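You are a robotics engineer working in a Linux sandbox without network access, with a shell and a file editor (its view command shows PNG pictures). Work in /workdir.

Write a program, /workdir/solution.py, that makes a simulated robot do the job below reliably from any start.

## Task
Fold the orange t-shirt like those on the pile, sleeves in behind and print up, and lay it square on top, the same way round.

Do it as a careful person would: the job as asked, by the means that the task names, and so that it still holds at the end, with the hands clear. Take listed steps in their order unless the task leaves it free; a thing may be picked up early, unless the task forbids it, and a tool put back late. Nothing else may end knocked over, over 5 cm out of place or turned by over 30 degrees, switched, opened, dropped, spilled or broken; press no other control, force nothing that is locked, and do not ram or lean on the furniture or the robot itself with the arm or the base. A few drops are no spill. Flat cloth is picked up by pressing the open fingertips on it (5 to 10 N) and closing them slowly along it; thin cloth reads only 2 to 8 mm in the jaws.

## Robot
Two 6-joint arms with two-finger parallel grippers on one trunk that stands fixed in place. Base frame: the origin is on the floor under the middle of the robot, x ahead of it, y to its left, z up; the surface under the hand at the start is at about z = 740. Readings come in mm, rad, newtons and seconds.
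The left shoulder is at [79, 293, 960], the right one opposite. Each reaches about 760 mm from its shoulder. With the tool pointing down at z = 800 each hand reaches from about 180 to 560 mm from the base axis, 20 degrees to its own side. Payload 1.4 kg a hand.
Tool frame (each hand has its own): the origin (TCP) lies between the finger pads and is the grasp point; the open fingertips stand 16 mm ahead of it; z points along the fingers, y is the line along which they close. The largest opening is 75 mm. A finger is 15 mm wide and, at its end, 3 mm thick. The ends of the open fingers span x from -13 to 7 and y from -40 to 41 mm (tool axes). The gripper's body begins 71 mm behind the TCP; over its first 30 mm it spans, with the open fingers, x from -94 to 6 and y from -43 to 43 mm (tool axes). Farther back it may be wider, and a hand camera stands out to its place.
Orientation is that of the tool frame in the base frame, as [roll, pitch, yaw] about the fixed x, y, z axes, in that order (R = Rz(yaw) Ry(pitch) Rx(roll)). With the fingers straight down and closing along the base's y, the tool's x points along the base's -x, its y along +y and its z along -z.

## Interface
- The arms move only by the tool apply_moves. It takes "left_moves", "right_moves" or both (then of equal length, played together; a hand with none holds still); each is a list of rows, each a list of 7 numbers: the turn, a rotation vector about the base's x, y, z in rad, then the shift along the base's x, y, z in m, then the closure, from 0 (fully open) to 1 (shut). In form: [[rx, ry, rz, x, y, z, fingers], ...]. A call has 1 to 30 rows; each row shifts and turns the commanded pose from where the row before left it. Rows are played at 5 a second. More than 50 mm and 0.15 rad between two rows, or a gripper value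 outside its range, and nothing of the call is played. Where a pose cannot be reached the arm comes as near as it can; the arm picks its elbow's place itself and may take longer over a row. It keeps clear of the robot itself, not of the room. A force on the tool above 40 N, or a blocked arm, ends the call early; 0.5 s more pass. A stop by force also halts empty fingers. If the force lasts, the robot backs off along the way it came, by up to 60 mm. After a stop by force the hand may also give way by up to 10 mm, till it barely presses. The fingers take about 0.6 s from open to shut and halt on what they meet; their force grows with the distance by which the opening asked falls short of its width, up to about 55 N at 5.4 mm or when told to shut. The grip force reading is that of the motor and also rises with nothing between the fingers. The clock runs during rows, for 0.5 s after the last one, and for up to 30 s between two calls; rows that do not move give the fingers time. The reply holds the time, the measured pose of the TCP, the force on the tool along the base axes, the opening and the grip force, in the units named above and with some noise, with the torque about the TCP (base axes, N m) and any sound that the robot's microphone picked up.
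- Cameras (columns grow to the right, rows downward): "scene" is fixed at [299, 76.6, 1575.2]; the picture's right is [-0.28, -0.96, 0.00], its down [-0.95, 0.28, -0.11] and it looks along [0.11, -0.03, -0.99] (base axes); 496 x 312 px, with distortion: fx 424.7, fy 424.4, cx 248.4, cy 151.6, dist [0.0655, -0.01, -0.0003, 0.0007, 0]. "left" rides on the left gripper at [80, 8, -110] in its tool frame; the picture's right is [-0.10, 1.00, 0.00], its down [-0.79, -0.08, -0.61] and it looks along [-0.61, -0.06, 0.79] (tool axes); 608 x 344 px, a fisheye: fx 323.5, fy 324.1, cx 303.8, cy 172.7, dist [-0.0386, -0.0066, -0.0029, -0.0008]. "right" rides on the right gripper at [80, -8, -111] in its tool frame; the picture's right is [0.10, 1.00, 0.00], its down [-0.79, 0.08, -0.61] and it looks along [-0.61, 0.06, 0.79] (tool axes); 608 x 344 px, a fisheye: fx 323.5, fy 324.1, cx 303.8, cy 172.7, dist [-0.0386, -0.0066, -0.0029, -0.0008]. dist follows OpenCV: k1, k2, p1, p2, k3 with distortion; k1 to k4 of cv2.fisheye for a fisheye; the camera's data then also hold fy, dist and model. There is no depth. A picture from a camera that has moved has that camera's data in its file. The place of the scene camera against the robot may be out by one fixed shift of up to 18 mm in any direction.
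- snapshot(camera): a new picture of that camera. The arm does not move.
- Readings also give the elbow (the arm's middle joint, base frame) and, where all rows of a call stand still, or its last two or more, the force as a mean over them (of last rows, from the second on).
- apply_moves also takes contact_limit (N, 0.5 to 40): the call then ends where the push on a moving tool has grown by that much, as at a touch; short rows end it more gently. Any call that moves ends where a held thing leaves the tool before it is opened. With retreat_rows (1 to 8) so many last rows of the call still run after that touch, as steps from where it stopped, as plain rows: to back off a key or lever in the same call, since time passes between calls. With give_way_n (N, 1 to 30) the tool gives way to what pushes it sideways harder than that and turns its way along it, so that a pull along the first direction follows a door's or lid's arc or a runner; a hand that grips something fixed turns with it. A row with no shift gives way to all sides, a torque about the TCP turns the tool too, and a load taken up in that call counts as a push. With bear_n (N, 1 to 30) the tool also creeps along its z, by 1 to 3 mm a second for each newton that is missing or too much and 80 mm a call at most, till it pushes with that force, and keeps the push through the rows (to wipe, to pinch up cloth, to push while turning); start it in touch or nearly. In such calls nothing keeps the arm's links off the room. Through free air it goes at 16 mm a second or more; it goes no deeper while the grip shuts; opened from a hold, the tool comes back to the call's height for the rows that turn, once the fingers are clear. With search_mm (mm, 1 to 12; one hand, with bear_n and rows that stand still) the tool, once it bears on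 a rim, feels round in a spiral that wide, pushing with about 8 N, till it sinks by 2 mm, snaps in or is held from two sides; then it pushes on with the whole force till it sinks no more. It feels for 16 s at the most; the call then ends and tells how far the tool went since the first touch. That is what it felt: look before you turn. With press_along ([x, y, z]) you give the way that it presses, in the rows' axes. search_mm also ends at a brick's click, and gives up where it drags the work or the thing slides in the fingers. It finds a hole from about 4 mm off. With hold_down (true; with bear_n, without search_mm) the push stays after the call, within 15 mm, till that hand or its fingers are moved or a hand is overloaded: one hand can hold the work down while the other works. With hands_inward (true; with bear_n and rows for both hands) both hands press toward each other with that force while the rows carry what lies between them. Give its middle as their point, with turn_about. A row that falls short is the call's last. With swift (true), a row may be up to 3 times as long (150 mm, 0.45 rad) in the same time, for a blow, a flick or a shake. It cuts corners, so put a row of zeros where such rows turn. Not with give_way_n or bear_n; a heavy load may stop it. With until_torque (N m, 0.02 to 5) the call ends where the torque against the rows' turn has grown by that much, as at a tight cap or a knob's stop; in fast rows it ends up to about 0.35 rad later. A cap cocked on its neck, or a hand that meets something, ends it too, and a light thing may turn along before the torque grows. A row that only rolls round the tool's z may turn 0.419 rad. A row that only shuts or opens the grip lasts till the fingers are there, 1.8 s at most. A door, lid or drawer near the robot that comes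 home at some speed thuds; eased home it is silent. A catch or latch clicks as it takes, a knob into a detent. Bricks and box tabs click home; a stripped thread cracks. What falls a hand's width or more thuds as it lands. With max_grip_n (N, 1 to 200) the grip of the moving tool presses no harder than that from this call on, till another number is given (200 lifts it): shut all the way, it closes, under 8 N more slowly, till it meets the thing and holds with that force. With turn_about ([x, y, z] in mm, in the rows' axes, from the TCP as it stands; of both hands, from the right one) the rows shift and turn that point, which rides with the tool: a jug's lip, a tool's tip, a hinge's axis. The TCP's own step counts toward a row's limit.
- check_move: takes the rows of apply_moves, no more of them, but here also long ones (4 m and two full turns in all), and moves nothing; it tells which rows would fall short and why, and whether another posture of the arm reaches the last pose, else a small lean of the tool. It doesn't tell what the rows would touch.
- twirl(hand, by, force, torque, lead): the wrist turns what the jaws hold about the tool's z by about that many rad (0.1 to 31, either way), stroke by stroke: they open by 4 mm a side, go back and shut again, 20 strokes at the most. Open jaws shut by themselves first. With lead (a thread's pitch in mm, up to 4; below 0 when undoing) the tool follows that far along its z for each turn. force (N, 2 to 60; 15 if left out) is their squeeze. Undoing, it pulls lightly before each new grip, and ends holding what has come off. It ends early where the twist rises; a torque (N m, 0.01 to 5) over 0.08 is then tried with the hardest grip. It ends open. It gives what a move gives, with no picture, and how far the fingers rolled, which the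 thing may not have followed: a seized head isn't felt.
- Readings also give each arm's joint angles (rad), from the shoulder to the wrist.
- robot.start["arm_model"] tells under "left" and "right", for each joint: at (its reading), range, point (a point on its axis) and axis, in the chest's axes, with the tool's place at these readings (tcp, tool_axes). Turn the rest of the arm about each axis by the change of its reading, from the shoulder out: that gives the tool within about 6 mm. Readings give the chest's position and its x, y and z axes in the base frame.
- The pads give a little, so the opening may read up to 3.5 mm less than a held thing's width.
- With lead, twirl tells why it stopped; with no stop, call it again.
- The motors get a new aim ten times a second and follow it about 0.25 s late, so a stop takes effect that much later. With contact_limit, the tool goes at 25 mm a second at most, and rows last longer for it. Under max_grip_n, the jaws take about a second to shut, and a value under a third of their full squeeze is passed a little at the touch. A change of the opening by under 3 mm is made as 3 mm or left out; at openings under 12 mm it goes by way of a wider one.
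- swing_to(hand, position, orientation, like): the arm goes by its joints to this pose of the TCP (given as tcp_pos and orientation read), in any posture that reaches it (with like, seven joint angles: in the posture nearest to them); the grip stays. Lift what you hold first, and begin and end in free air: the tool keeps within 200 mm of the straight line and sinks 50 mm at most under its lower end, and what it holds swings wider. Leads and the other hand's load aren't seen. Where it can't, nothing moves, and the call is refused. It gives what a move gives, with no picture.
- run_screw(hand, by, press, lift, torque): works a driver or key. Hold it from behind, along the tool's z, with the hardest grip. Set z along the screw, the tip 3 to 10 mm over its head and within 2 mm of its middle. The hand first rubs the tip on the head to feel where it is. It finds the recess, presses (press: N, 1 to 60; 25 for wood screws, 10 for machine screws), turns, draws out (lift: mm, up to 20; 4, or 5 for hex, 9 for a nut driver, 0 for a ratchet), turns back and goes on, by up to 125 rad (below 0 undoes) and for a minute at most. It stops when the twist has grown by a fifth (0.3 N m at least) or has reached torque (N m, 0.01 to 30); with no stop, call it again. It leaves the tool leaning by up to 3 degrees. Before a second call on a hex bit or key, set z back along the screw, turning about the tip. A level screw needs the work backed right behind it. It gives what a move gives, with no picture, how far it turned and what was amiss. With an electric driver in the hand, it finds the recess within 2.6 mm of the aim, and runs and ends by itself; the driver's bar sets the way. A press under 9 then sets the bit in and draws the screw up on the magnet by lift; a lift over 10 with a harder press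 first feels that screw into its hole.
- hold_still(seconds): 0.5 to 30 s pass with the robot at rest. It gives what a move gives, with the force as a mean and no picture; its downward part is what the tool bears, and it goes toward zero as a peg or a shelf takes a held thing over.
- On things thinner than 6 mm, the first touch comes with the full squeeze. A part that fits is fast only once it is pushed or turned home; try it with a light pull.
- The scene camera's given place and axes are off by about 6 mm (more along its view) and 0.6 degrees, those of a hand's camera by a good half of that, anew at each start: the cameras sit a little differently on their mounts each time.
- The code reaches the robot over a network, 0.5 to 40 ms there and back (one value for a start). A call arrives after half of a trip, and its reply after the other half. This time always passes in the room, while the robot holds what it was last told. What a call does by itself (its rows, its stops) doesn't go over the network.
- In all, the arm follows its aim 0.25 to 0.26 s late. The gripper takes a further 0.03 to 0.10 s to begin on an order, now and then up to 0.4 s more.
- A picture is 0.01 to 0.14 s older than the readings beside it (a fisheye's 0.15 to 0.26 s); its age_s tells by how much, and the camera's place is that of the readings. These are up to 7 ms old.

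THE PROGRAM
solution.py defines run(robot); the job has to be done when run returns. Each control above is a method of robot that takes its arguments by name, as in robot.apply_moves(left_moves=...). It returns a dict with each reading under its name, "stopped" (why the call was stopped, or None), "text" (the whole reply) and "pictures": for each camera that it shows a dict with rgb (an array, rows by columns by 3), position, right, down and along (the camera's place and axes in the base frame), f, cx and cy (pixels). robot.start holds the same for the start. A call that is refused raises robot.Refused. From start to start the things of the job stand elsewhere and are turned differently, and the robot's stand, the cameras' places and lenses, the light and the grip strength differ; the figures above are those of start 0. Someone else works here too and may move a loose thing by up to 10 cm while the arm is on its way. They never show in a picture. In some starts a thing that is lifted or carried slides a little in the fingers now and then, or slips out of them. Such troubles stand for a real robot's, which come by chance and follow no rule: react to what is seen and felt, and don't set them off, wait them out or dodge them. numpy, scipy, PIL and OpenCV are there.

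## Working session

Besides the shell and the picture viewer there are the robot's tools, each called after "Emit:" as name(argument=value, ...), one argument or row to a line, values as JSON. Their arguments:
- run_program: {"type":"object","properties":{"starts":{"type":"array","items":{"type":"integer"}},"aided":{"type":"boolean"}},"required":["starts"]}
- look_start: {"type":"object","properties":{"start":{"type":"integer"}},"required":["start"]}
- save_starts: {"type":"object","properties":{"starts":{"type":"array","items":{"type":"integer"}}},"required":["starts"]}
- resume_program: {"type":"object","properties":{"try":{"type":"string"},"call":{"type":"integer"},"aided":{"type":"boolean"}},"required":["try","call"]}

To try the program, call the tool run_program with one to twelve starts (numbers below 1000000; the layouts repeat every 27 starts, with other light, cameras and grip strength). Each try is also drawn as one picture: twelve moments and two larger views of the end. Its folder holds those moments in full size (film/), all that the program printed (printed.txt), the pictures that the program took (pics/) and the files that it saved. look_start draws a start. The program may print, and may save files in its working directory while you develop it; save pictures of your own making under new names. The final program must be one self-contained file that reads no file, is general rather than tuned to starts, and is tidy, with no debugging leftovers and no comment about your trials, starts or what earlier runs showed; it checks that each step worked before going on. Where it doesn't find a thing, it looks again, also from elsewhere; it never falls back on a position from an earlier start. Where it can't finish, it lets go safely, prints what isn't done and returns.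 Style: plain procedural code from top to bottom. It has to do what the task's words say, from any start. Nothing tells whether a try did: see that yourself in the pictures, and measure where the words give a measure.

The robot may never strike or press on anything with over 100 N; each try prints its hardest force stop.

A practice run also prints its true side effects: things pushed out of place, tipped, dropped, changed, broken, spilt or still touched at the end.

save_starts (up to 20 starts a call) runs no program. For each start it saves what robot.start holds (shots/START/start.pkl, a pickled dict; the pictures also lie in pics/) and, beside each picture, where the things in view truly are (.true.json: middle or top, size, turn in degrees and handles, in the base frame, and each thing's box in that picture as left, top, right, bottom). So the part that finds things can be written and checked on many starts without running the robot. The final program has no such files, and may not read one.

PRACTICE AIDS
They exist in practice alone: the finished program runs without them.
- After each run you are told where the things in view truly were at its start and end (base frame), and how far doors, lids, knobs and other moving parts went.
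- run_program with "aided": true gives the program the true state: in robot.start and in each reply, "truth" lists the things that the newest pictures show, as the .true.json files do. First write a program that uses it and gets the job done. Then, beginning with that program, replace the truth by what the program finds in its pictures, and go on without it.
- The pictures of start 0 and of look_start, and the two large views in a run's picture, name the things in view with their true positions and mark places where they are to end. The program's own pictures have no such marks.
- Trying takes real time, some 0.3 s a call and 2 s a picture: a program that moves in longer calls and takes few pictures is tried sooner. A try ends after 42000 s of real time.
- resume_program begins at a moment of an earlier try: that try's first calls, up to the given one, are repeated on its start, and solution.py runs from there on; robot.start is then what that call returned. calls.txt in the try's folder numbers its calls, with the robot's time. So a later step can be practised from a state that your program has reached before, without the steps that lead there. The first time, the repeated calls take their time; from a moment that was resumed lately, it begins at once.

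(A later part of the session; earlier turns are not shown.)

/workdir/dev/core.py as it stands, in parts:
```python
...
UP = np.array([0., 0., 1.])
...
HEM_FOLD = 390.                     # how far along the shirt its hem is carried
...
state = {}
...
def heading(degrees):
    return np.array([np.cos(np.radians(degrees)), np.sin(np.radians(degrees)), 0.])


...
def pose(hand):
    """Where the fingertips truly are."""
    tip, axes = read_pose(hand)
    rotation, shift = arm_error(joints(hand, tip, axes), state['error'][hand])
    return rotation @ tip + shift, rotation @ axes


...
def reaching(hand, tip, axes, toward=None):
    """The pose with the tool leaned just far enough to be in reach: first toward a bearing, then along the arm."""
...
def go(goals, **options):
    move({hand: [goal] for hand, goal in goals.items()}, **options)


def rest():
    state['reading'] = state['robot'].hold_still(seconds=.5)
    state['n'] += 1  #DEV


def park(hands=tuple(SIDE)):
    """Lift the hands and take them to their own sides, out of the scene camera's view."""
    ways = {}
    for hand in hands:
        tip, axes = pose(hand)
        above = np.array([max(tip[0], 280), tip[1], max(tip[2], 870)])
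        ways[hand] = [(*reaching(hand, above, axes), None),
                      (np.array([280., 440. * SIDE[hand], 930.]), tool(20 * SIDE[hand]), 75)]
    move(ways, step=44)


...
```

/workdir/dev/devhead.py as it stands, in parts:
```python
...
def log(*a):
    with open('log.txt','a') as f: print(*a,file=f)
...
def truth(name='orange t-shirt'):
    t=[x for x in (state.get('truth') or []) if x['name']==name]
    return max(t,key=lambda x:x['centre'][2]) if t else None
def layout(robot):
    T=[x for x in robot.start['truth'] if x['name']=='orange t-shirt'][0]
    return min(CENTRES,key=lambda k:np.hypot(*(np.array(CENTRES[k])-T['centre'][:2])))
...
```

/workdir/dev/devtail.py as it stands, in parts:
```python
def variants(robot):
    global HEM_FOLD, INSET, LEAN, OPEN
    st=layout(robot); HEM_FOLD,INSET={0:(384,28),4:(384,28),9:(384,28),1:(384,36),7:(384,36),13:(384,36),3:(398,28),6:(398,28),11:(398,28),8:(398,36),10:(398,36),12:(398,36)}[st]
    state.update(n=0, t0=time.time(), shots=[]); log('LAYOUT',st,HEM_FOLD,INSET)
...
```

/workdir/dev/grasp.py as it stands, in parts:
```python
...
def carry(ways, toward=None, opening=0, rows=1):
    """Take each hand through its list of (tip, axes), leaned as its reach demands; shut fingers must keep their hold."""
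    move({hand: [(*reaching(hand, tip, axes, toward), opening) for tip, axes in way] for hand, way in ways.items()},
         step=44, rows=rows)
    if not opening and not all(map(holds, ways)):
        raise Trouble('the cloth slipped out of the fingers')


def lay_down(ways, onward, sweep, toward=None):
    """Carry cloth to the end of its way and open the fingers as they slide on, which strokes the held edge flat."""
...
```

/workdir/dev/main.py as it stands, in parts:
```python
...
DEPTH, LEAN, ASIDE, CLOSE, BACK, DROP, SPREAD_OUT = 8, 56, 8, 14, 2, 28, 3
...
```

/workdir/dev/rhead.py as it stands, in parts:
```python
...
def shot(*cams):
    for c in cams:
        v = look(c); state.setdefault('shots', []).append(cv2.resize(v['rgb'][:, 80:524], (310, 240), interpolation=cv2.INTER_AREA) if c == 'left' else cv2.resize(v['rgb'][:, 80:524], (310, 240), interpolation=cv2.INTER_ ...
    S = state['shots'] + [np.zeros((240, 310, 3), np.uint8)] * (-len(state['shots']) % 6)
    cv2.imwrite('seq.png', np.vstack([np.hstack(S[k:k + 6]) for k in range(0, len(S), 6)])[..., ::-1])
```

```bash
cd /workdir/dev; cat main.py
```

```text
# ---------------------------------------------------------------- finding the shirt and the pile

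DEPTH, LEAN, ASIDE, CLOSE, BACK, DROP, SPREAD_OUT = 8, 56, 8, 14, 2, 28, 3


def survey():
    """Find the open shirt and, from its outline in several views, the errors of the arms and cameras."""
    state['error'] = {name: np.zeros(len(spread)) for name, spread in SPREAD.items()}
    views = [look(hand) for hand in SIDE]
    park()
    views.append(look('scene'))
    shirt = match_outline(views, SHIRT, np.array([260., 0, 0]), FLAT, reach=400, spin=180)
    shirt = fit_outline(views[-1:], SHIRT, shirt, FLAT, ['scene'], (30, 15, 8))[0]
    log('coarse', shirt)  #DEV
    for along, across, z, yaw in (60, 210, 900, 15), (230, 180, 890, -80), (300, 280, 815, 0), (50, 190, 815, 75):
        goals = {}
        for hand, side in SIDE.items():
            tip = place(shirt, along, side * across, z)
            tip[0] = max(tip[0], 290)
            goals[hand] = (*reaching(hand, tip, tool(free_yaw(hand, tip, shirt[2] + side * yaw, 100))), 75)
        go(goals, step=44)
        rest()
        views += [look(hand) for hand in SIDE]
    state['shirt'], share = fit_outline(views, SHIRT, shirt, FLAT, list(SPREAD), (60, 30, 15, 8))
    log('survey', state['shirt'], share, state['error'])  #DEV
    park()
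    if share < .8:
        raise Trouble('the views of the shirt do not agree')


def find_pile():
    """Find the pile's top shirt; its frame has the origin in the middle of the fold edge."""
    stations = [place(state['pile'], 100, 0, PILE_TOP)] if 'pile' in state else []
    stations += [np.array([x, y * side, PILE_TOP]) for x, y in ((400, 430), (300, 380), (300, 560), (540, 450))
                 for side in (-1, 1)]
    extra = 20 * state.get('laid', 0)
    for station in stations:
        hand = HAND[np.sign(station[1])]
        pile, fits = find_print(look_at(hand, station, 0), station + UP * extra, 240), []
        while pile is not None and len(fits) < 3:
            middle = place(pile, 100, 0, PILE_TOP + extra)
            view = look_at(hand, middle, pile[2])
            pile = find_print(view, middle)
            if pile is not None:
                pile, share = fit_outline([view], FOLDED, pile, PILE + [0, extra])
                log('pile', pile, share)  #DEV
                fits.append((share, pile))
                if share > .9 or extra:
                    break
        park([hand])
        share, pile = max(fits, key=lambda fit: fit[0], default=(0, None))
        if share > .5 - extra / 60:
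            state['pile'] = pile
            return
    raise Trouble('the pile was not found')


# ---------------------------------------------------------------- folding

def sticking_out(view, shirt, side):
    """The (along, across) of the edge points on one side of the shirt that lie well beyond its fold line."""
    points = seen_edges([view], shirt, STRIP)[0] * [1, side]
    limit = np.interp(points[:, 0], [-20, 0, 220, 247, 341, 453, 473], [0, 185, 185, 225, 280, 100, 0])
    return points[(points[:, 1] > SIDE_FOLD + 35) & (points[:, 1] < limit)]


def fold_side(side):
    """Turn one side of the shirt, with its sleeve, in over the back."""
    hand, done = HAND[side], state['folded']
    scene = look('scene')
    outline = np.clip(SHIRT, [0, -WIDTH / 2 if -1 in done else -np.inf], [np.inf, WIDTH / 2 if 1 in done else np.inf])
    shirt = match_outline([scene], outline, state['shirt'], FLAT)
    shirt = state['shirt'] = fit_outline([scene], SHIRT, shirt, FLAT)[0]
    log('refit', shirt)  #DEV
    along, across = state.get(('flap', side), (324, 248))
    inward = shirt[2] - 90 * side
    grasp = place(shirt, along, side * across), [inward + 180], tool(shirt[2], 5, inward)
    start = scoop({hand: grasp}, FLAT, 20, scene)[1][hand]
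    along, across = within(shirt, start)
    end = place(shirt, along, 2 * side * SIDE_FOLD - across, start[2] + 24 + 5 * len(done))
    way = [(tip, tool(shirt[2])) for tip in arc(start + UP * 24, end, start[2] + 65)]
    try:
        lay_down({hand: way}, heading(inward), 45, shirt[2])
    except Trouble as trouble:
        print('While folding a side:', trouble)
        let_go()
    park([hand])
    scene = look('scene')
    plan_picture('step%d' % (len(done) + 1), [scene]); log(truth())  #DEV
    points = sticking_out(scene, shirt, side)
    if len(points) > 10:
        along = np.clip(points[points[:, 1].argmax(), 0], 30, 324)
        state['flap', side] = along, points[np.argsort(abs(points[:, 0] - along))[:6], 1].max()
        raise Trouble('a side of the shirt still sticks out')
    done.append(side)


def find_corner(views, guess, forward, side, levels):
    """A near corner of cloth that stretches away along the bearing forward, and its two edges' outward bearings."""
    corner, edges = guess, [forward + 180 * side, forward + 90 * side]
    for edge, other in edges, edges[::-1]:
        corner = corner + heading(edge) * (edge_offset(views, corner - 28 * heading(other), edge, levels) or 0)
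    return corner, edges


def turning(path, first, last):
    """The points of a path, each with tool axes that turn evenly from first to last."""
    spin = Rotation.from_matrix(last @ first.T).as_rotvec()
    return [(tip, cv2.Rodrigues(spin * (k + 1) / len(path))[0] @ first) for k, tip in enumerate(path)]


def fold_half():
    """Take the hem by both corners, draw the shirt within reach and lay the hem up to the collar."""
    views = look_over(state['shirt'], 220)
    plan_picture('strip', views)  #DEV
    strip, length, width = measure(views, state['shirt'], 440, WIDTH, STRIP)
    state['shirt'] = strip
    keep('sides', frame=strip)  #DEV
    if length < 380:
        raise Trouble('the shirt does not lie flat')
    grasps = {}
    for hand, side in SIDE.items():
        corner, edges = find_corner(views, place(strip, 0, side * width / 2), strip[2], side, STRIP)
        yaw = free_yaw(hand, corner, strip[2] + 45 * side)
        grasps[hand] = corner, edges, lean(tool(yaw, 6, yaw - 90 * side), 24, yaw + 180)
    corners, tips = scoop(grasps, STRIP, 28, views[-1])

    forward = heading(strip[2])
    hem = within(strip, list(corners.values()))[:, 0].mean()
    (left_along, left_across), (right_along, right_across) = within(strip, [tips['left'], tips['right']])
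    pull = max(0, (min(tip[0] for tip in tips.values()) - 235) / forward[0])
    reach = 2 * hem + HEM_FOLD - (left_along + right_along) / 2 - pull
    log('hem', hem, left_along, left_across, right_along, right_across, 'pull', pull)  #DEV
    starts, ways = {}, {}
    for hand, side in SIDE.items():
        start, axes = starts[hand] = tips[hand] - pull * forward + UP * 14, pose(hand)[1]
        end = place(strip, reach, side * (left_across - right_across) / 2, tips[hand][2] + 34)
        last = tool(free_yaw(hand, end, strip[2] + 80 * side), 22, strip[2] - 90 * side)
        ways[hand] = turning(arc(start, end, tips[hand][2] + 130, 14), axes, last)
    carry({hand: [start] for hand, start in starts.items()})
    state['shirt'] = np.r_[place(strip, hem - pull, 0)[:2], strip[2]]
    try:
        lay_down(ways, forward, 38)
    except Trouble:
        back = {hand: [(tip, axes) for tip in arc(pose(hand)[0], start, start[2] + 90)]
                for hand, (start, axes) in starts.items() if holds(hand)}
        if back:
            lay_down(back, -forward, 20)
        raise
    park()
    state['shirt'] = np.r_[place(state['shirt'], 215, 0)[:2], strip[2]]


# ---------------------------------------------------------------- laying the shirt on the pile

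def find_packet():
    """Measure the folded shirt. Gives its length, its width and the views of it."""
    views = look_over(state['shirt'], LENGTH / 2)
    plan_picture('packet' if abs(wrapped(state['shirt'][2])) < 90 else 'turned', views, corner=place(state['shirt'], 115, 0)[:2] - 200, shape=(400, 400), z=752); log(truth())  #DEV
    packet, length, width = measure(views, state['shirt'], LENGTH, WIDTH, PACKET)
    keep('half' if abs(wrapped(packet[2])) < 90 else 'turned', frame=packet, pile=state['pile'], home=state.get('home'), length=length, width=width)  #DEV
    if abs(length - LENGTH) > 2 * TOLERANCE or abs(width - WIDTH) > 2 * TOLERANCE:
        raise Trouble('the folded shirt is not the right size')
    state['shirt'] = packet
    return length, width, views


def turn_round():
    """Slide the packet away from the pile's side of the table and turn it till its fold edge is the far one."""
    side = -int(np.sign(state['pile'][1]))
    hand, spot, goal = HAND[side], np.array([525., 165. * side, PACKET[1]]), 180 + 16 * side
    for _ in range(5):
        length = find_packet()[0]
        packet = state['shirt']
        middle = place(packet, length / 2, 0, PACKET[1])
        shift, spin = spot - middle, wrapped(goal - packet[2])
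        if np.linalg.norm(shift) > 32:
            lead = 45 * shift / np.linalg.norm(shift)
            slide(hand, middle + lead, spot + lead)
            state['shirt'] = packet + shift
        elif abs(spin) > 14:
            arm, stroke = bearing(spot - arm_base(hand)), spin * 1.08
            slide(hand, middle, spot, (arm - stroke / 2, arm + stroke / 2))
            state['shirt'] = np.r_[(spot - length / 2 * heading(goal))[:2], goal]
        else:
            return
    raise Trouble('the folded shirt could not be turned round')


def push_pile(goal, tolerance):
    """Push the pile sideways along a gentle curve till its middle and yaw are those of the goal."""
    hand = HAND[np.sign(state['home'][1])]
    for _ in range(4):
        pile = state['pile']
        (along, across), yaw = within(goal, place(pile, LENGTH / 2, 0)), wrapped(pile[2] - goal[2])
        log('PILE error', round(along), round(across), round(yaw, 1))  #DEV
        if abs(across) < tolerance:
            return
        slope = -np.tan(np.radians(np.clip(yaw, -50, 50))) * across
        beyond = along - slope / 2 - np.clip(along - slope / 2, -across ** 2 / 2000, across ** 2 / 2000)
        curve = BPoly(np.array([along, along - slope / 3, beyond, beyond])[:, None], [0, 1])
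        frames = []
        for share in np.linspace(0, 1, 3 + int(abs(across) / 25)):
            yaw = goal[2] + np.degrees(np.arctan(curve(share, 1) / across))
            middle = place(goal, curve(share), (1 - share) * across)
            frames.append(np.r_[(middle - LENGTH / 2 * heading(yaw))[:2], yaw])
        state['pile'] = shove(hand, np.array(frames), np.sign(across))
        find_pile()
    raise Trouble('the pile does not slide as it should')


def fetch_pile():
    """Push the pile in along an arc till it lies beside the packet, where both hands reach over it."""
    if 'home' not in state:
        find_pile()
        state['home'] = np.r_[place(state['pile'], LENGTH / 2, 0)[:2], state['pile'][2]]
    home, side, goals = state['home'], np.sign(state['home'][1]), []
    for yaw in -side * np.arange(-31, 36, 2):
        y = side * (LENGTH / 2 * abs(heading(yaw)[1]) + WIDTH / 2 * heading(yaw)[0] + 5)
        x = home[0] - (y - home[1]) * np.tan(np.radians(yaw + home[2]) / 2)
        sharpness = np.radians(abs(yaw - home[2])) / max(abs(y - home[1]), 50)
        goals.append((max(2 * (405 - x), x - 405) + 2e4 * sharpness + .5 * side * yaw, x, y, yaw))
    log('fetch', home, np.array(min(goals)))  #DEV
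    push_pile(np.array(min(goals)[1:]), 25)


def lay_on_pile():
    """Lift the packet by both corners of its open end till it hangs, and lay it out on the pile with the print up."""
    length, width, views = find_packet()
    packet, pile = state['shirt'], state['pile']
    away = wrapped(packet[2] + 180)
    grasps = {}
    for hand, side in SIDE.items():
        corner, edges = find_corner(views, place(packet, length - 12, -side * width / 2), away, side, PACKET)
        yaw = free_yaw(hand, corner, away - 118 * side, 108)
        grasps[hand] = corner, edges, tool(yaw, LEAN, yaw + 90 * side)
    depth = np.clip(DEPTH + 2.3 * (length - 211), 15, 36)      # the longer the packet, the farther back its hem
    log('depth', depth)  #DEV
    tips = clasp(grasps, away, depth, views[-1])

    ways, apart = {}, within(packet, tips['right'])[1] - within(packet, tips['left'])[1]
    for hand, side in SIDE.items():
        along, across = within(packet, tips[hand])[0], side * (apart / 2 + SPREAD_OUT)
        log('pinch', hand, within(packet, tips[hand]).round())  #DEV
        hanging = PILE_TOP + along + 25
        stations = [tips[hand], place(packet, along, -across, hanging),
                    place(pile, -40, across, hanging), place(pile, along - BACK - 35, across, PILE_TOP + DROP + 6)]
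        tools = [pose(hand)[1]] + [tool(yaw - 90 * side, 26, yaw - 90 * side) for yaw in (away, pile[2], pile[2])]
        ways[hand] = [step for k in range(3)
                      for step in turning(np.linspace(*stations[k:k + 2], 13)[1:], *tools[k:k + 2])]
        ways[hand] += [(place(pile, along - BACK - short, across, PILE_TOP + DROP), tools[-1]) for short in (24, 12, 0)]
    carry({hand: way[:12] for hand, way in ways.items()}); shot('left', 'right')  #DEV
    lay_down({hand: way[12:] for hand, way in ways.items()}, heading(pile[2]), 45)
    park()
    final(pile, 'laid')  #DEV


def return_pile():
    """Push the pile back to where it stood."""
    state['laid'] = True
    push_pile(state['home'], 25)
    final(state['pile'])  #DEV


def check_pile():
    """Make sure that the shirt on top shows its print in the middle and keeps to the pile's edges."""
    pile = state['pile']
    middle = place(pile, 100, 0, PILE_TOP + 20)
    view = look_at(HAND[np.sign(pile[1])], middle, pile[2])
    park()
    top = find_print(view, middle)
    log('CHECK print', None if top is None else (within(pile, place(top, FLOWER, 0)) - [FLOWER, 0], wrapped(top[2] - pile[2])))  #DEV
    if top is None or abs(wrapped(top[2] - pile[2])) > 30:
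        raise Trouble('its print does not show the right way round')
    if abs(within(pile, place(top, FLOWER, 0)) - [FLOWER, 0]).max() > TOLERANCE:
        raise Trouble('it does not lie square on the pile')


def run(robot):
    state.update(robot=robot, reading=robot.start, folded=[], tints={camera: [] for camera in SPREAD},
                 opening={hand: robot.start[hand + '_opening'] for hand in SIDE})
    variants(robot)  #DEV
    steps = [('finding the shirt', survey), ('finding the pile', find_pile),
             ('folding in the right side', lambda: fold_side(-1)), ('folding in the left side', lambda: fold_side(1)),
             ('folding the shirt in half', fold_half), ('turning the shirt round', turn_round),
             ('drawing the pile near', fetch_pile), ('laying the shirt on the pile', lay_on_pile),
             ('putting the pile back', return_pile), ('leaving the shirt square on the pile', check_pile)]
    for number, (name, step) in enumerate(steps):
        for _ in range(3):
            try:
                log('STEP', name)  #DEV
                step()
                break
            except (Trouble, robot.Refused) as trouble:
                print(f'Trouble in {name}: {trouble}')
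                log('TROUBLE', trouble)  #DEV
                let_go()
        else:
            print('Not done:', ', '.join(name for name, _ in steps[number:]))
            return
    print('The shirt lies folded on the pile.')
```

```bash
cd /workdir/dev; cat devtail.py; echo -------; cat rhead.py; echo -------; cat devhead.py; echo ------; cat e17.py
```

```text
def variants(robot):
    global HEM_FOLD, INSET, LEAN, OPEN
    st=layout(robot); HEM_FOLD,INSET={0:(384,28),4:(384,28),9:(384,28),1:(384,36),7:(384,36),13:(384,36),3:(398,28),6:(398,28),11:(398,28),8:(398,36),10:(398,36),12:(398,36)}[st]
    state.update(n=0, t0=time.time(), shots=[]); log('LAYOUT',st,HEM_FOLD,INSET)
def watch(pile):
    p=np.array([420,330,930.]); b=bearing(place(pile,130,0)-p)
    go({'left':(p,tool(b+15,33,b),75)},step=44)
def final(pile,name='final'):
    v=look_at('right',place(pile,105,0,800),pile[2]); T=truth(); P=truth('folded orange t-shirt'); log(T)
    c=place(pile,115,0)[:2]; t=top_view(v,c-200,(400,400),1,800); t=cv2.warpAffine(t,cv2.getRotationMatrix2D((200,200),-pile[2],1),(400,400))
    cv2.rectangle(t,(200-95,200-115),(200+94,200+114),(0,255,0),1); cv2.imwrite(name+'.png',t[30:370,40:360][::-1,::-1,::-1])
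    seen=pile
    if P:
        tp=np.r_[place(np.r_[P['centre'][:2],P['yaw']+90],-114.5,0)[:2],P['yaw']+90]; log('PILE now in seen frame',within(pile,tp[:2]).round(),round(tp[2]-pile[2],1),P['centre'][2]); pile=tp
    if T: log('RESULT corners',within(pile,np.array(T['corners'])).round().astype(int).tolist(),'own',within(pile,np.array(T['own_corners'])).round().astype(int).tolist(),'neck',within(pile,np.array(T['neck'])).round(),'top',T['top_z'])
    look_at('right',place(seen,105,0,800),seen[2]-80,330)
-------


def resume(robot, pkl):
    d = pickle.load(open(pkl, 'rb'))
    state.update(robot=robot, reading=robot.start, error=d['error'], opening={h: 75 for h in SIDE}, tints={c: [] for c in SPREAD}, n=d['n'], t0=time.time(), shirt=d['frame'], pile=d['pile'], shots=[])
    return d
def observe(target, p, hand='left', tilt=33):
    p = np.array(p, float); b = bearing(target - p)
    go({hand: (p, tool(b, tilt, b), 75)}, step=44)
def shot(*cams):
    for c in cams:
        v = look(c); state.setdefault('shots', []).append(cv2.resize(v['rgb'][:, 80:524], (310, 240), interpolation=cv2.INTER_AREA) if c == 'left' else cv2.resize(v['rgb'][:, 80:524], (310, 240), interpolation=cv2.INTER_AREA) if c == 'right' else cv2.resize(v['rgb'][10:250, 130:440], (310, 240)))
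    S = state['shots'] + [np.zeros((240, 310, 3), np.uint8)] * (-len(state['shots']) % 6)
    cv2.imwrite('seq.png', np.vstack([np.hstack(S[k:k + 6]) for k in range(0, len(S), 6)])[..., ::-1])
-------
import time, pickle, os, sys
import numpy as np
np.set_printoptions(precision=1, suppress=True, linewidth=200)
CENTRES={0:(529,-1),1:(456,-15),2:(508,68),3:(475,-42),4:(440,63),5:(528,-52),6:(473,43),7:(524,19),8:(449,44),9:(486,3),10:(513,11),11:(453,130),12:(496,42),13:(438,-129)}
def log(*a):
    with open('log.txt','a') as f: print(*a,file=f)
def trace(at,part):
    r=state['reading']; state['n']+=1
    nm=[sys._getframe(k).f_code.co_name for k in (2,3,4)]; nm=[x for x in nm if x not in ('go','carry')][0]
    out=f" c{state['n']} {nm} t={r['clock']:.0f}/{time.time()-state['t0']:.0f}"
    for h in part:
        p,R=pose(h); q,Q,w=at[h]
        out+=f" |{h[0]} {np.round(p).astype(int)} e={np.round(p-q).astype(int)} re={np.degrees(Rotation.from_matrix(R@Q.T).magnitude()):.0f} tilt={np.degrees(np.arccos(min(1,-R[2,2]))):.0f} op={r[h+'_opening']}"
    log(out)
    for l in r['text'].split('\n'):
        if 'joints allow' not in l and 'so far' not in l and (':' not in l[:45] or 'reach' in l or 'stop' in l or 'sound' in l): log('   !!',l.replace('out of reach, approached as far as the arm can','OOR')[:200])
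def truth(name='orange t-shirt'):
    t=[x for x in (state.get('truth') or []) if x['name']==name]
    return max(t,key=lambda x:x['centre'][2]) if t else None
def layout(robot):
    T=[x for x in robot.start['truth'] if x['name']=='orange t-shirt'][0]
    return min(CENTRES,key=lambda k:np.hypot(*(np.array(CENTRES[k])-T['centre'][:2])))
def plan_picture(name,views,corner=(130,-380),shape=(640,760),cell=1.,z=743):
    ims=[top_view(v,corner,shape,cell,z)[::-1,::-1] for v in views]
    cv2.imwrite(name+'.png',np.hstack(ims)[...,::-1])
def keep(name,**kw):
    pickle.dump(dict(error=state['error'],opening=state['opening'],n=state['n'],**kw),open(name+'.pkl','wb'))
    log('KEEP',name,'call',state['n'])
------


def run(robot):
    d = resume(robot, '/workdir/runs/026_start163/turned.pkl')
    state['home'] = d['home']
    turn_round()
    lay_on_pile()
```

```bash
cd /workdir/dev; python3 - <<'E'
s=open('devtail.py').read()
a=s.index('def variants'); b=s.index('def watch')
s=s[:a]+'''def variants(robot):
    global HEM_FOLD, LEAN, SPREAD_OUT
    st=layout(robot); HEM_FOLD,LEAN,SPREAD_OUT={0:(376,56,0),4:(376,60,2),9:(376,56,2),1:(376,60,0),7:(376,56,0),13:(376,60,2),3:(388,56,0),6:(388,60,2),11:(388,56,2),8:(388,60,0),10:(388,56,0),12:(388,60,2)}[st]
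    state.update(n=0, t0=time.time(), shots=[]); log('LAYOUT',st,HEM_FOLD,LEAN,SPREAD_OUT)
'''+s[b:]
open('devtail.py','w').write(s)
s=open('main.py').read()
s=s.replace('''    carry({hand: way[:12] for hand, way in ways.items()}); shot('left', 'right')  #DEV
    lay_down({hand: way[12:] for hand, way in ways.items()}, heading(pile[2]), 45)
''','''    carry({hand: way[:24] for hand, way in ways.items()})
    rest()
    shot('left', 'right', 'scene'); log(truth())  #DEV
    lay_down({hand: way[24:] for hand, way in ways.items()}, heading(pile[2]), 45)
''')
open('main.py','w').write(s)
E
cat dry.py | head -60; sh mk.sh core.py grasp.py main.py devtail.py rhead.py; time python3 dry.py 0 1 3 4 6 7 8 9 10 11 12 13 2>&1 | tail -30
```

```text
from fake import *
open('log.txt','w')
for st in map(int,sys.argv[1:]):
    R=Fake(st); R.Refused=KeyError; d=pickle.load(open(f'/workdir/runs/009_start{st}/survey.pkl','rb')); frame=d['frame']; S.log('=====',st); S.state.clear()
    pile=pickle.load(open(f'/workdir/runs/011_start{st}/half.pkl','rb'))['pile']
    S.layout=lambda r:st; S.match_outline=lambda v,o,g,*a,**k:frame if k.get('spin') else g
    S.fit_outline=lambda v,o,f,*a,**k:(f,1.); S.find_pile=lambda:S.state.setdefault('pile',pile)
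    S.find_print=lambda v,near,*a:S.state['pile']; S.final=lambda *a:0; S.shot=lambda *a:0; S.plan_picture=lambda *a,**k:0
    S.run(R)
/workdir/dev/fake.py:18: RuntimeWarning: invalid value encountered in arccos
  P,A=S.joints(h,tip,ax); q6=np.degrees(np.arccos(-ax[:,0]@A[4])); span=np.linalg.norm(P[3]-P[1])
The shirt lies folded on the pile.
The shirt lies folded on the pile.
The shirt lies folded on the pile.
Traceback (most recent call last):
  File "/workdir/dev/dry.py", line 9, in <module>
    S.run(R)
    ~~~~~^^^
  File "/workdir/solution.py", line 998, in run
    step()
    ~~~~^^
  File "/workdir/solution.py", line 883, in turn_round
    slide(hand, middle + lead, spot + lead)
    ~~~~~^^^^^^^^^^^^^^^^^^^^^^^^^^^^^^^^^^
  File "/workdir/solution.py", line 670, in slide
    go({hand: (pose(hand)[0] + UP * 90, None, None)})
    ~~^^^^^^^^^^^^^^^^^^^^^^^^^^^^^^^^^^^^^^^^^^^^^^^
  File "/workdir/solution.py", line 236, in go
    move({hand: [goal] for hand, goal in goals.items()}, **options)
    ~~~~^^^^^^^^^^^^^^^^^^^^^^^^^^^^^^^^^^^^^^^^^^^^^^^^^^^^^^^^^^^
  File "/workdir/solution.py", line 227, in move
    state['reading'] = state['robot'].apply_moves(**{hand + '_moves': r for hand, r in part.items()}, **options)
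                       ~~~~~~~~~~~~~~~~~~~~~~~~~~^^^^^^^^^^^^^^^^^^^^^^^^^^^^^^^^^^^^^^^^^^^^^^^^^^^^^^^^^^^^^^^
  File "/workdir/dev/fake.py", line 19, in apply_moves
    if q6>116 or span>503 or tip[0]<200: S.log('   ?? limit',h,tip.round(),'q6',round(q6),'span',round(span))
                                                                                ~~~~~^^^^
ValueError: cannot convert float NaN to integer
real	0m19.559s
user	0m19.200s
sys	0m0.313s
```

```bash
cd /workdir/dev; sed -i 's/np.arccos(-ax\[:,0\]@A\[4\])/np.arccos(np.clip(-ax[:,0]@A[4],-1,1))/' fake.py; time python3 dry.py 0 1 3 4 6 7 8 9 10 11 12 13 2>&1 | tail -30; grep -E '=====|\?\?' /workdir/tmp/dry/log.txt | awk '{print}' | uniq -c | head -60
```

```text
The shirt lies folded on the pile.
The shirt lies folded on the pile.
The shirt lies folded on the pile.
The shirt lies folded on the pile.
The shirt lies folded on the pile.
The shirt lies folded on the pile.
The shirt lies folded on the pile.
The shirt lies folded on the pile.
The shirt lies folded on the pile.
The shirt lies folded on the pile.
The shirt lies folded on the pile.
The shirt lies folded on the pile.
      1 ===== 0
      1    ?? limit left [518. 210. 847.] q6 0 span 509
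      1    ?? limit left [516. 217. 857.] q6 7 span 506
      1    ?? limit left [521. 153. 859.] q6 65 span 504
      1    ?? limit left [519. 149. 863.] q6 58 span 508
      1    ?? limit left [518. 145. 867.] q6 51 span 513
      1    ?? limit left [516. 141. 871.] q6 44 span 516
      1    ?? limit left [515. 137. 875.] q6 37 span 519
      1    ?? limit left [514. 133. 879.] q6 31 span 521
      1    ?? limit left [512. 129. 883.] q6 24 span 523
      1    ?? limit left [511. 125. 887.] q6 17 span 524
      1    ?? limit left [509. 121. 891.] q6 10 span 525
      1    ?? limit left [508. 117. 895.] q6 3 span 524
      1    ?? limit left [507. 113. 899.] q6 3 span 524
      1    ?? limit left [505. 109. 903.] q6 10 span 522
      1    ?? limit left [504. 105. 907.] q6 17 span 521
      1    ?? limit left [502. 101. 911.] q6 24 span 518
      1    ?? limit left [501.  97. 915.] q6 31 span 516
      1    ?? limit left [499.  94. 919.] q6 38 span 513
      1    ?? limit left [498.  90. 923.] q6 45 span 510
      1    ?? limit left [497.  86. 927.] q6 53 span 506
      1 ===== 1
      1    ?? limit left [520. 210. 847.] q6 0 span 510
      1    ?? limit left [518. 217. 857.] q6 7 span 508
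      1    ?? limit left [517. 225. 866.] q6 14 span 505
      1    ?? limit left [521. 153. 860.] q6 62 span 505
      1    ?? limit left [519. 149. 864.] q6 55 span 510
      1    ?? limit left [518. 144. 868.] q6 48 span 514
      1    ?? limit left [516. 140. 872.] q6 41 span 517
      1    ?? limit left [515. 136. 876.] q6 34 span 520
      1    ?? limit left [513. 132. 880.] q6 27 span 522
      1    ?? limit left [512. 128. 885.] q6 20 span 524
      1    ?? limit left [510. 124. 889.] q6 13 span 525
      1    ?? limit left [509. 120. 893.] q6 6 span 525
      1    ?? limit left [507. 116. 897.] q6 1 span 524
      1    ?? limit left [506. 111. 901.] q6 8 span 523
      1    ?? limit left [504. 107. 905.] q6 15 span 521
      1    ?? limit left [503. 103. 910.] q6 22 span 519
      1    ?? limit left [501.  99. 914.] q6 29 span 517
      1    ?? limit left [500.  95. 918.] q6 36 span 514
      1    ?? limit left [498.  91. 922.] q6 44 span 510
      1    ?? limit left [497.  87. 926.] q6 51 span 507
      1    ?? limit left [496.  83. 930.] q6 58 span 504
      1 ===== 3
      1    ?? limit left [519. 210. 847.] q6 0 span 510
      1    ?? limit left [519. 216. 855.] q6 7 span 509
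      1    ?? limit left [520. 222. 864.] q6 13 span 508
      1    ?? limit left [520. 228. 872.] q6 20 span 506
      1    ?? limit left [520. 235. 880.] q6 27 span 504
      1    ?? limit left [521. 153. 860.] q6 58 span 507
      1    ?? limit left [519. 149. 864.] q6 51 span 512
      1    ?? limit left [518. 144. 868.] q6 45 span 516
      1    ?? limit left [516. 140. 872.] q6 38 span 519
      1    ?? limit left [515. 136. 876.] q6 31 span 521
      1    ?? limit left [513. 132. 880.] q6 24 span 523
      1    ?? limit left [512. 128. 885.] q6 17 span 524
      1    ?? limit left [510. 124. 889.] q6 10 span 525
      1    ?? limit left [509. 120. 893.] q6 4 span 525
      1    ?? limit left [507. 116. 897.] q6 3 span 524
      1    ?? limit left [506. 111. 901.] q6 10 span 523
real	1m1.137s
user	1m0.612s
sys	0m0.770s
```

```bash
cd /workdir/dev; python3 - <<'E'
s=open('grasp.py').read()
s=s.replace('''    go({hand: (pose(hand)[0] + UP * 90, None, None)})
''','''    tip, axes = pose(hand)
    go({hand: (*reaching(hand, tip + UP * 90, axes), None)})
''')
open('grasp.py','w').write(s)
E
sh mk.sh core.py grasp.py main.py devtail.py rhead.py; python3 dry.py 0 1 3 4 6 7 8 9 10 11 12 13 2>&1 | tail -3; grep -E '\?\?' /workdir/tmp/dry/log.txt | awk '{ if ($NF<=503 || $NF>530) print}' | head -30
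```

```text
The shirt lies folded on the pile.
The shirt lies folded on the pile.
The shirt lies folded on the pile.
   ?? limit left [496.  83. 930.] q6 60 span 503
   ?? limit left [496.  83. 930.] q6 59 span 503
   ?? limit left [496.  83. 930.] q6 59 span 503
   ?? limit left [496.  83. 930.] q6 60 span 503
   ?? limit right [ 197. -140.  974.] q6 11 span 287
   ?? limit left [196. -55. 836.] q6 84 span 352
   ?? limit left [189. -96. 828.] q6 90 span 372
   ?? limit left [189. -96. 794.] q6 90 span 365
   ?? limit left [189. -96. 778.] q6 90 span 363
   ?? limit left [189. -96. 752.] q6 90 span 361
   ?? limit left [189. -96. 752.] q6 90 span 361
   ?? limit left [189. -96. 752.] q6 90 span 361
   ?? limit left [189. -96. 752.] q6 90 span 361
   ?? limit left [189. -96. 752.] q6 90 span 361
   ?? limit left [189. -96. 752.] q6 90 span 361
   ?? limit left [ 192. -100.  745.] q6 90 span 365
   ?? limit left [ 194. -103.  745.] q6 90 span 369
   ?? limit left [ 196. -107.  745.] q6 90 span 374
   ?? limit left [ 199. -110.  745.] q6 90 span 378
   ?? limit left [495.  82. 931.] q6 59 span 503
```

Emit:
run_program(
  starts=[189,190,192,193,195,196,197,198,199,200,201,202],
  aided=true,
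)

```text
start 189: the program ran to its end; ended at 275 s after 220 calls; force stops 1, the hardest at 40 N; side effects: none; picture: runs/035_start189/film.png
truly, at the start (base frame, mm): orange t-shirt middle [529.0, -1.0, 742.0], its own corners (two of the hem, then the upper outer ends) [[313.0, -188.0, 742.0], [284.0, 144.0, 742.0], [621.0, 260.0, 743.0], [666.0, -243.0, 743.0]], the middle of its top edge [731.0, 17.0, 742.0], 100% lying open; folded orange t-shirt middle [452.0, -438.0, 771.0], turned -90.0 degrees; folded orange t-shirt middle [462.0, -435.0, 750.0], turned -93.0 degrees
truly, at the end (base frame, mm): orange t-shirt middle [447.0, -430.0, 794.0], its own corners (two of the hem, then the upper outer ends) [[532.0, -355.0, 786.0], [527.0, -489.0, 787.0], [481.0, -404.0, 786.0], [476.0, -464.0, 791.0]], the middle of its top edge [559.0, -425.0, 783.0], 28% lying open; folded orange t-shirt middle [466.0, -436.0, 771.0], turned -92.0 degrees; folded orange t-shirt middle [470.0, -435.0, 750.0], turned -92.0 degrees
The shirt lies folded on the pile.

start 190: the program ran to its end; ended at 294 s after 235 calls; force stops 0; side effects: none; picture: runs/035_start190/film.png
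truly, at the start (base frame, mm): orange t-shirt middle [456.0, -15.0, 742.0], its own corners (two of the hem, then the upper outer ends) [[227.0, -185.0, 742.0], [222.0, 148.0, 742.0], [567.0, 239.0, 743.0], [574.0, -266.0, 743.0]], the middle of its top edge [659.0, -12.0, 742.0], 100% lying open; folded orange t-shirt middle [452.0, -388.0, 771.0], turned -83.0 degrees; folded orange t-shirt middle [464.0, -379.0, 750.0], turned -86.0 degrees
truly, at the end (base frame, mm): orange t-shirt middle [441.0, -404.0, 795.0], its own corners (two of the hem, then the upper outer ends) [[532.0, -318.0, 788.0], [551.0, -467.0, 789.0], [463.0, -366.0, 786.0], [437.0, -442.0, 790.0]], the middle of its top edge [539.0, -377.0, 788.0], 27% lying open; folded orange t-shirt middle [461.0, -392.0, 771.0], turned -86.0 degrees; folded orange t-shirt middle [468.0, -388.0, 750.0], turned -86.0 degrees
The shirt lies folded on the pile.

start 192: the program ran to its end; ended at 295 s after 237 calls; force stops 1, the hardest at 40 N; side effects: stall pile was pushed out of place; picture: runs/035_start192/film.png
truly, at the start (base frame, mm): orange t-shirt middle [475.0, -42.0, 742.0], its own corners (two of the hem, then the upper outer ends) [[223.0, -175.0, 742.0], [268.0, 155.0, 742.0], [623.0, 193.0, 743.0], [554.0, -307.0, 743.0]], the middle of its top edge [676.0, -69.0, 742.0], 100% lying open; folded orange t-shirt middle [448.0, -455.0, 771.0], turned -102.0 degrees; folded orange t-shirt middle [458.0, -456.0, 750.0], turned -105.0 degrees
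truly, at the end (base frame, mm): orange t-shirt middle [436.0, -454.0, 794.0], its own corners (two of the hem, then the upper outer ends) [[523.0, -400.0, 787.0], [505.0, -523.0, 786.0], [474.0, -424.0, 786.0], [449.0, -489.0, 793.0]], the middle of its top edge [551.0, -463.0, 783.0], 29% lying open; folded orange t-shirt middle [451.0, -451.0, 771.0], turned -102.0 degrees; folded orange t-shirt middle [470.0, -394.0, 750.0], turned -95.0 degrees
The shirt lies folded on the pile.

start 193: the program ran to its end; ended at 348 s after 280 calls; force stops 1, the hardest at 43 N; side effects: none; picture: runs/035_start193/film.png
truly, at the start (base frame, mm): orange t-shirt middle [440.0, 63.0, 742.0], its own corners (two of the hem, then the upper outer ends) [[203.0, -96.0, 742.0], [214.0, 237.0, 742.0], [563.0, 312.0, 743.0], [547.0, -193.0, 743.0]], the middle of its top edge [643.0, 57.0, 742.0], 100% lying open; folded orange t-shirt middle [333.0, -307.0, 771.0], turned -114.0 degrees; folded orange t-shirt middle [342.0, -303.0, 750.0], turned -117.0 degrees
truly, at the end (base frame, mm): orange t-shirt middle [319.0, -254.0, 791.0], its own corners (two of the hem, then the upper outer ends) [[427.0, -258.0, 778.0], [339.0, -124.0, 745.0], [277.0, -348.0, 782.0], [315.0, -249.0, 782.0]], the middle of its top edge [418.0, -326.0, 783.0], 28% lying open; folded orange t-shirt middle [322.0, -315.0, 771.0], turned -118.0 degrees; folded orange t-shirt middle [330.0, -306.0, 750.0], turned -117.0 degrees
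Trouble in drawing the pile near: a move was stopped (stopped in row 5 (right hand): the force on the tool passed its limit at 43 N (the readings are from after the stop); the commanded pose is now the measured one)
The shirt lies folded on the pile.

start 195: the program ran to its end; ended at 313 s after 251 calls; force stops 0; side effects: none; picture: runs/035_start195/film.png
truly, at the start (base frame, mm): orange t-shirt middle [473.0, 43.0, 742.0], its own corners (two of the hem, then the upper outer ends) [[268.0, -156.0, 742.0], [220.0, 174.0, 742.0], [550.0, 309.0, 743.0], [624.0, -190.0, 743.0]], the middle of its top edge [674.0, 73.0, 742.0], 100% lying open; folded orange t-shirt middle [395.0, -462.0, 771.0], turned -58.0 degrees; folded orange t-shirt middle [401.0, -457.0, 750.0], turned -61.0 degrees
truly, at the end (base frame, mm): orange t-shirt middle [396.0, -471.0, 794.0], its own corners (two of the hem, then the upper outer ends) [[445.0, -359.0, 787.0], [521.0, -478.0, 788.0], [390.0, -437.0, 786.0], [412.0, -493.0, 790.0]], the middle of its top edge [481.0, -415.0, 790.0], 28% lying open; folded orange t-shirt middle [414.0, -463.0, 771.0], turned -59.0 degrees; folded orange t-shirt middle [416.0, -457.0, 750.0], turned -61.0 degrees
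The shirt lies folded on the pile.

start 196: the program ran to its end; ended at 272 s after 219 calls; force stops 0; side effects: none; picture: runs/035_start196/film.png
truly, at the start (base frame, mm): orange t-shirt middle [524.0, 19.0, 742.0], its own corners (two of the hem, then the upper outer ends) [[275.0, -120.0, 742.0], [313.0, 211.0, 742.0], [667.0, 257.0, 743.0], [610.0, -244.0, 743.0]], the middle of its top edge [726.0, -3.0, 742.0], 100% lying open; folded orange t-shirt middle [420.0, -398.0, 771.0], turned -101.0 degrees; folded orange t-shirt middle [430.0, -400.0, 750.0], turned -103.0 degrees
truly, at the end (base frame, mm): orange t-shirt middle [385.0, -406.0, 797.0], its own corners (two of the hem, then the upper outer ends) [[481.0, -348.0, 787.0], [471.0, -492.0, 789.0], [413.0, -378.0, 786.0], [397.0, -445.0, 791.0]], the middle of its top edge [482.0, -420.0, 789.0], 26% lying open; folded orange t-shirt middle [409.0, -399.0, 771.0], turned -102.0 degrees; folded orange t-shirt middle [416.0, -407.0, 750.0], turned -103.0 degrees
The shirt lies folded on the pile.

start 197: the program ran to its end; ended at 391 s after 305 calls; force stops 1, the hardest at 41 N; side effects: none; picture: runs/035_start197/film.png
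truly, at the start (base frame, mm): orange t-shirt middle [449.0, 44.0, 742.0], its own corners (two of the hem, then the upper outer ends) [[194.0, -84.0, 742.0], [246.0, 245.0, 742.0], [602.0, 275.0, 743.0], [523.0, -223.0, 743.0]], the middle of its top edge [649.0, 12.0, 742.0], 100% lying open; folded orange t-shirt middle [354.0, -437.0, 771.0], turned -69.0 degrees; folded orange t-shirt middle [362.0, -428.0, 750.0], turned -72.0 degrees
truly, at the end (base frame, mm): orange t-shirt middle [328.0, -469.0, 795.0], its own corners (two of the hem, then the upper outer ends) [[423.0, -330.0, 774.0], [455.0, -454.0, 800.0], [328.0, -432.0, 800.0], [347.0, -474.0, 792.0]], the middle of its top edge [374.0, -532.0, 814.0], 32% lying open; folded orange t-shirt middle [340.0, -441.0, 771.0], turned -72.0 degrees; folded orange t-shirt middle [349.0, -438.0, 750.0], turned -72.0 degrees
Trouble in putting the pile back: the pile was not found
Trouble in leaving the shirt square on the pile: its print does not show the right way round
Trouble in leaving the shirt square on the pile: its print does not show the right way round
Trouble in leaving the shirt square on the pile: its print does not show the right way round
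Not done: leaving the shirt square on the pile

start 198: the program ran to its end; ended at 282 s after 223 calls; force stops 0; side effects: none; picture: runs/035_start198/film.png
truly, at the start (base frame, mm): orange t-shirt middle [486.0, 3.0, 742.0], its own corners (two of the hem, then the upper outer ends) [[311.0, -223.0, 742.0], [217.0, 97.0, 742.0], [524.0, 277.0, 743.0], [668.0, -207.0, 743.0]], the middle of its top edge [680.0, 60.0, 742.0], 100% lying open; folded orange t-shirt middle [433.0, -415.0, 771.0], turned -73.0 degrees; folded orange t-shirt middle [442.0, -404.0, 750.0], turned -76.0 degrees
truly, at the end (base frame, mm): orange t-shirt middle [423.0, -422.0, 793.0], its own corners (two of the hem, then the upper outer ends) [[498.0, -356.0, 793.0], [536.0, -433.0, 793.0], [447.0, -379.0, 787.0], [442.0, -437.0, 791.0]], the middle of its top edge [521.0, -381.0, 792.0], 28% lying open; folded orange t-shirt middle [441.0, -418.0, 771.0], turned -75.0 degrees; folded orange t-shirt middle [444.0, -412.0, 750.0], turned -75.0 degrees
The shirt lies folded on the pile.

start 199: the program ran to its end; ended at 268 s after 216 calls; force stops 0; side effects: none; picture: runs/035_start199/film.png
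truly, at the start (base frame, mm): orange t-shirt middle [513.0, 11.0, 742.0], its own corners (two of the hem, then the upper outer ends) [[337.0, -214.0, 742.0], [244.0, 106.0, 742.0], [553.0, 285.0, 743.0], [693.0, -200.0, 743.0]], the middle of its top edge [708.0, 67.0, 742.0], 100% lying open
truly, at the end (base frame, mm): orange t-shirt middle [432.0, -451.0, 793.0], its own corners (two of the hem, then the upper outer ends) [[541.0, -387.0, 789.0], [533.0, -538.0, 799.0], [455.0, -434.0, 787.0], [434.0, -465.0, 790.0]], the middle of its top edge [538.0, -464.0, 790.0], 30% lying open; folded orange t-shirt middle [447.0, -448.0, 771.0], turned -101.0 degrees; folded orange t-shirt middle [463.0, -455.0, 750.0], turned -100.0 degrees
The shirt lies folded on the pile.

start 200: the program ran to its end; ended at 302 s after 233 calls; force stops 0; side effects: none; picture: runs/035_start200/film.png
truly, at the start (base frame, mm): orange t-shirt middle [453.0, 130.0, 742.0], its own corners (two of the hem, then the upper outer ends) [[197.0, 4.0, 742.0], [252.0, 333.0, 742.0], [608.0, 360.0, 743.0], [524.0, -138.0, 743.0]], the middle of its top edge [653.0, 96.0, 742.0], 100% lying open; folded orange t-shirt middle [461.0, -357.0, 771.0], turned -104.0 degrees; folded orange t-shirt middle [470.0, -357.0, 750.0], turned -107.0 degrees
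truly, at the end (base frame, mm): orange t-shirt middle [432.0, -380.0, 799.0], its own corners (two of the hem, then the upper outer ends) [[400.0, -450.0, 746.0], [523.0, -446.0, 793.0], [460.0, -355.0, 808.0], [448.0, -302.0, 782.0]], the middle of its top edge [526.0, -395.0, 783.0], 25% lying open; folded orange t-shirt middle [477.0, -360.0, 771.0], turned -106.0 degrees; folded orange t-shirt middle [486.0, -366.0, 750.0], turned -107.0 degrees
The shirt lies folded on the pile.

start 201: the program ran to its end; ended at 267 s after 213 calls; force stops 0; side effects: none; picture: runs/035_start201/film.png
truly, at the start (base frame, mm): orange t-shirt middle [496.0, 42.0, 742.0], its own corners (two of the hem, then the upper outer ends) [[235.0, -74.0, 742.0], [303.0, 252.0, 742.0], [660.0, 266.0, 743.0], [557.0, -229.0, 743.0]], the middle of its top edge [695.0, 1.0, 742.0], 100% lying open; folded orange t-shirt middle [501.0, -375.0, 771.0], turned -96.0 degrees; folded orange t-shirt middle [511.0, -378.0, 750.0], turned -99.0 degrees
truly, at the end (base frame, mm): orange t-shirt middle [490.0, -378.0, 792.0], its own corners (two of the hem, then the upper outer ends) [[592.0, -340.0, 785.0], [560.0, -462.0, 787.0], [520.0, -349.0, 786.0], [510.0, -414.0, 791.0]], the middle of its top edge [606.0, -385.0, 783.0], 29% lying open; folded orange t-shirt middle [526.0, -380.0, 771.0], turned -105.0 degrees; folded orange t-shirt middle [514.0, -383.0, 750.0], turned -99.0 degrees
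The shirt lies folded on the pile.

start 202: the program ran to its end; ended at 315 s after 253 calls; force stops 0; side effects: none; picture: runs/035_start202/film.png
truly, at the start (base frame, mm): orange t-shirt middle [438.0, -129.0, 742.0], its own corners (two of the hem, then the upper outer ends) [[251.0, -344.0, 742.0], [175.0, -19.0, 742.0], [492.0, 143.0, 743.0], [607.0, -348.0, 743.0]], the middle of its top edge [635.0, -82.0, 742.0], 100% lying open; folded orange t-shirt middle [382.0, -509.0, 771.0], turned -82.0 degrees; folded orange t-shirt middle [394.0, -499.0, 750.0], turned -85.0 degrees
truly, at the end (base frame, mm): orange t-shirt middle [366.0, -508.0, 793.0], its own corners (two of the hem, then the upper outer ends) [[459.0, -409.0, 788.0], [487.0, -568.0, 788.0], [382.0, -456.0, 787.0], [380.0, -544.0, 791.0]], the middle of its top edge [466.0, -491.0, 788.0], 29% lying open; folded orange t-shirt middle [389.0, -507.0, 771.0], turned -86.0 degrees; folded orange t-shirt middle [401.0, -503.0, 750.0], turned -86.0 degrees
The shirt lies folded on the pile.
```

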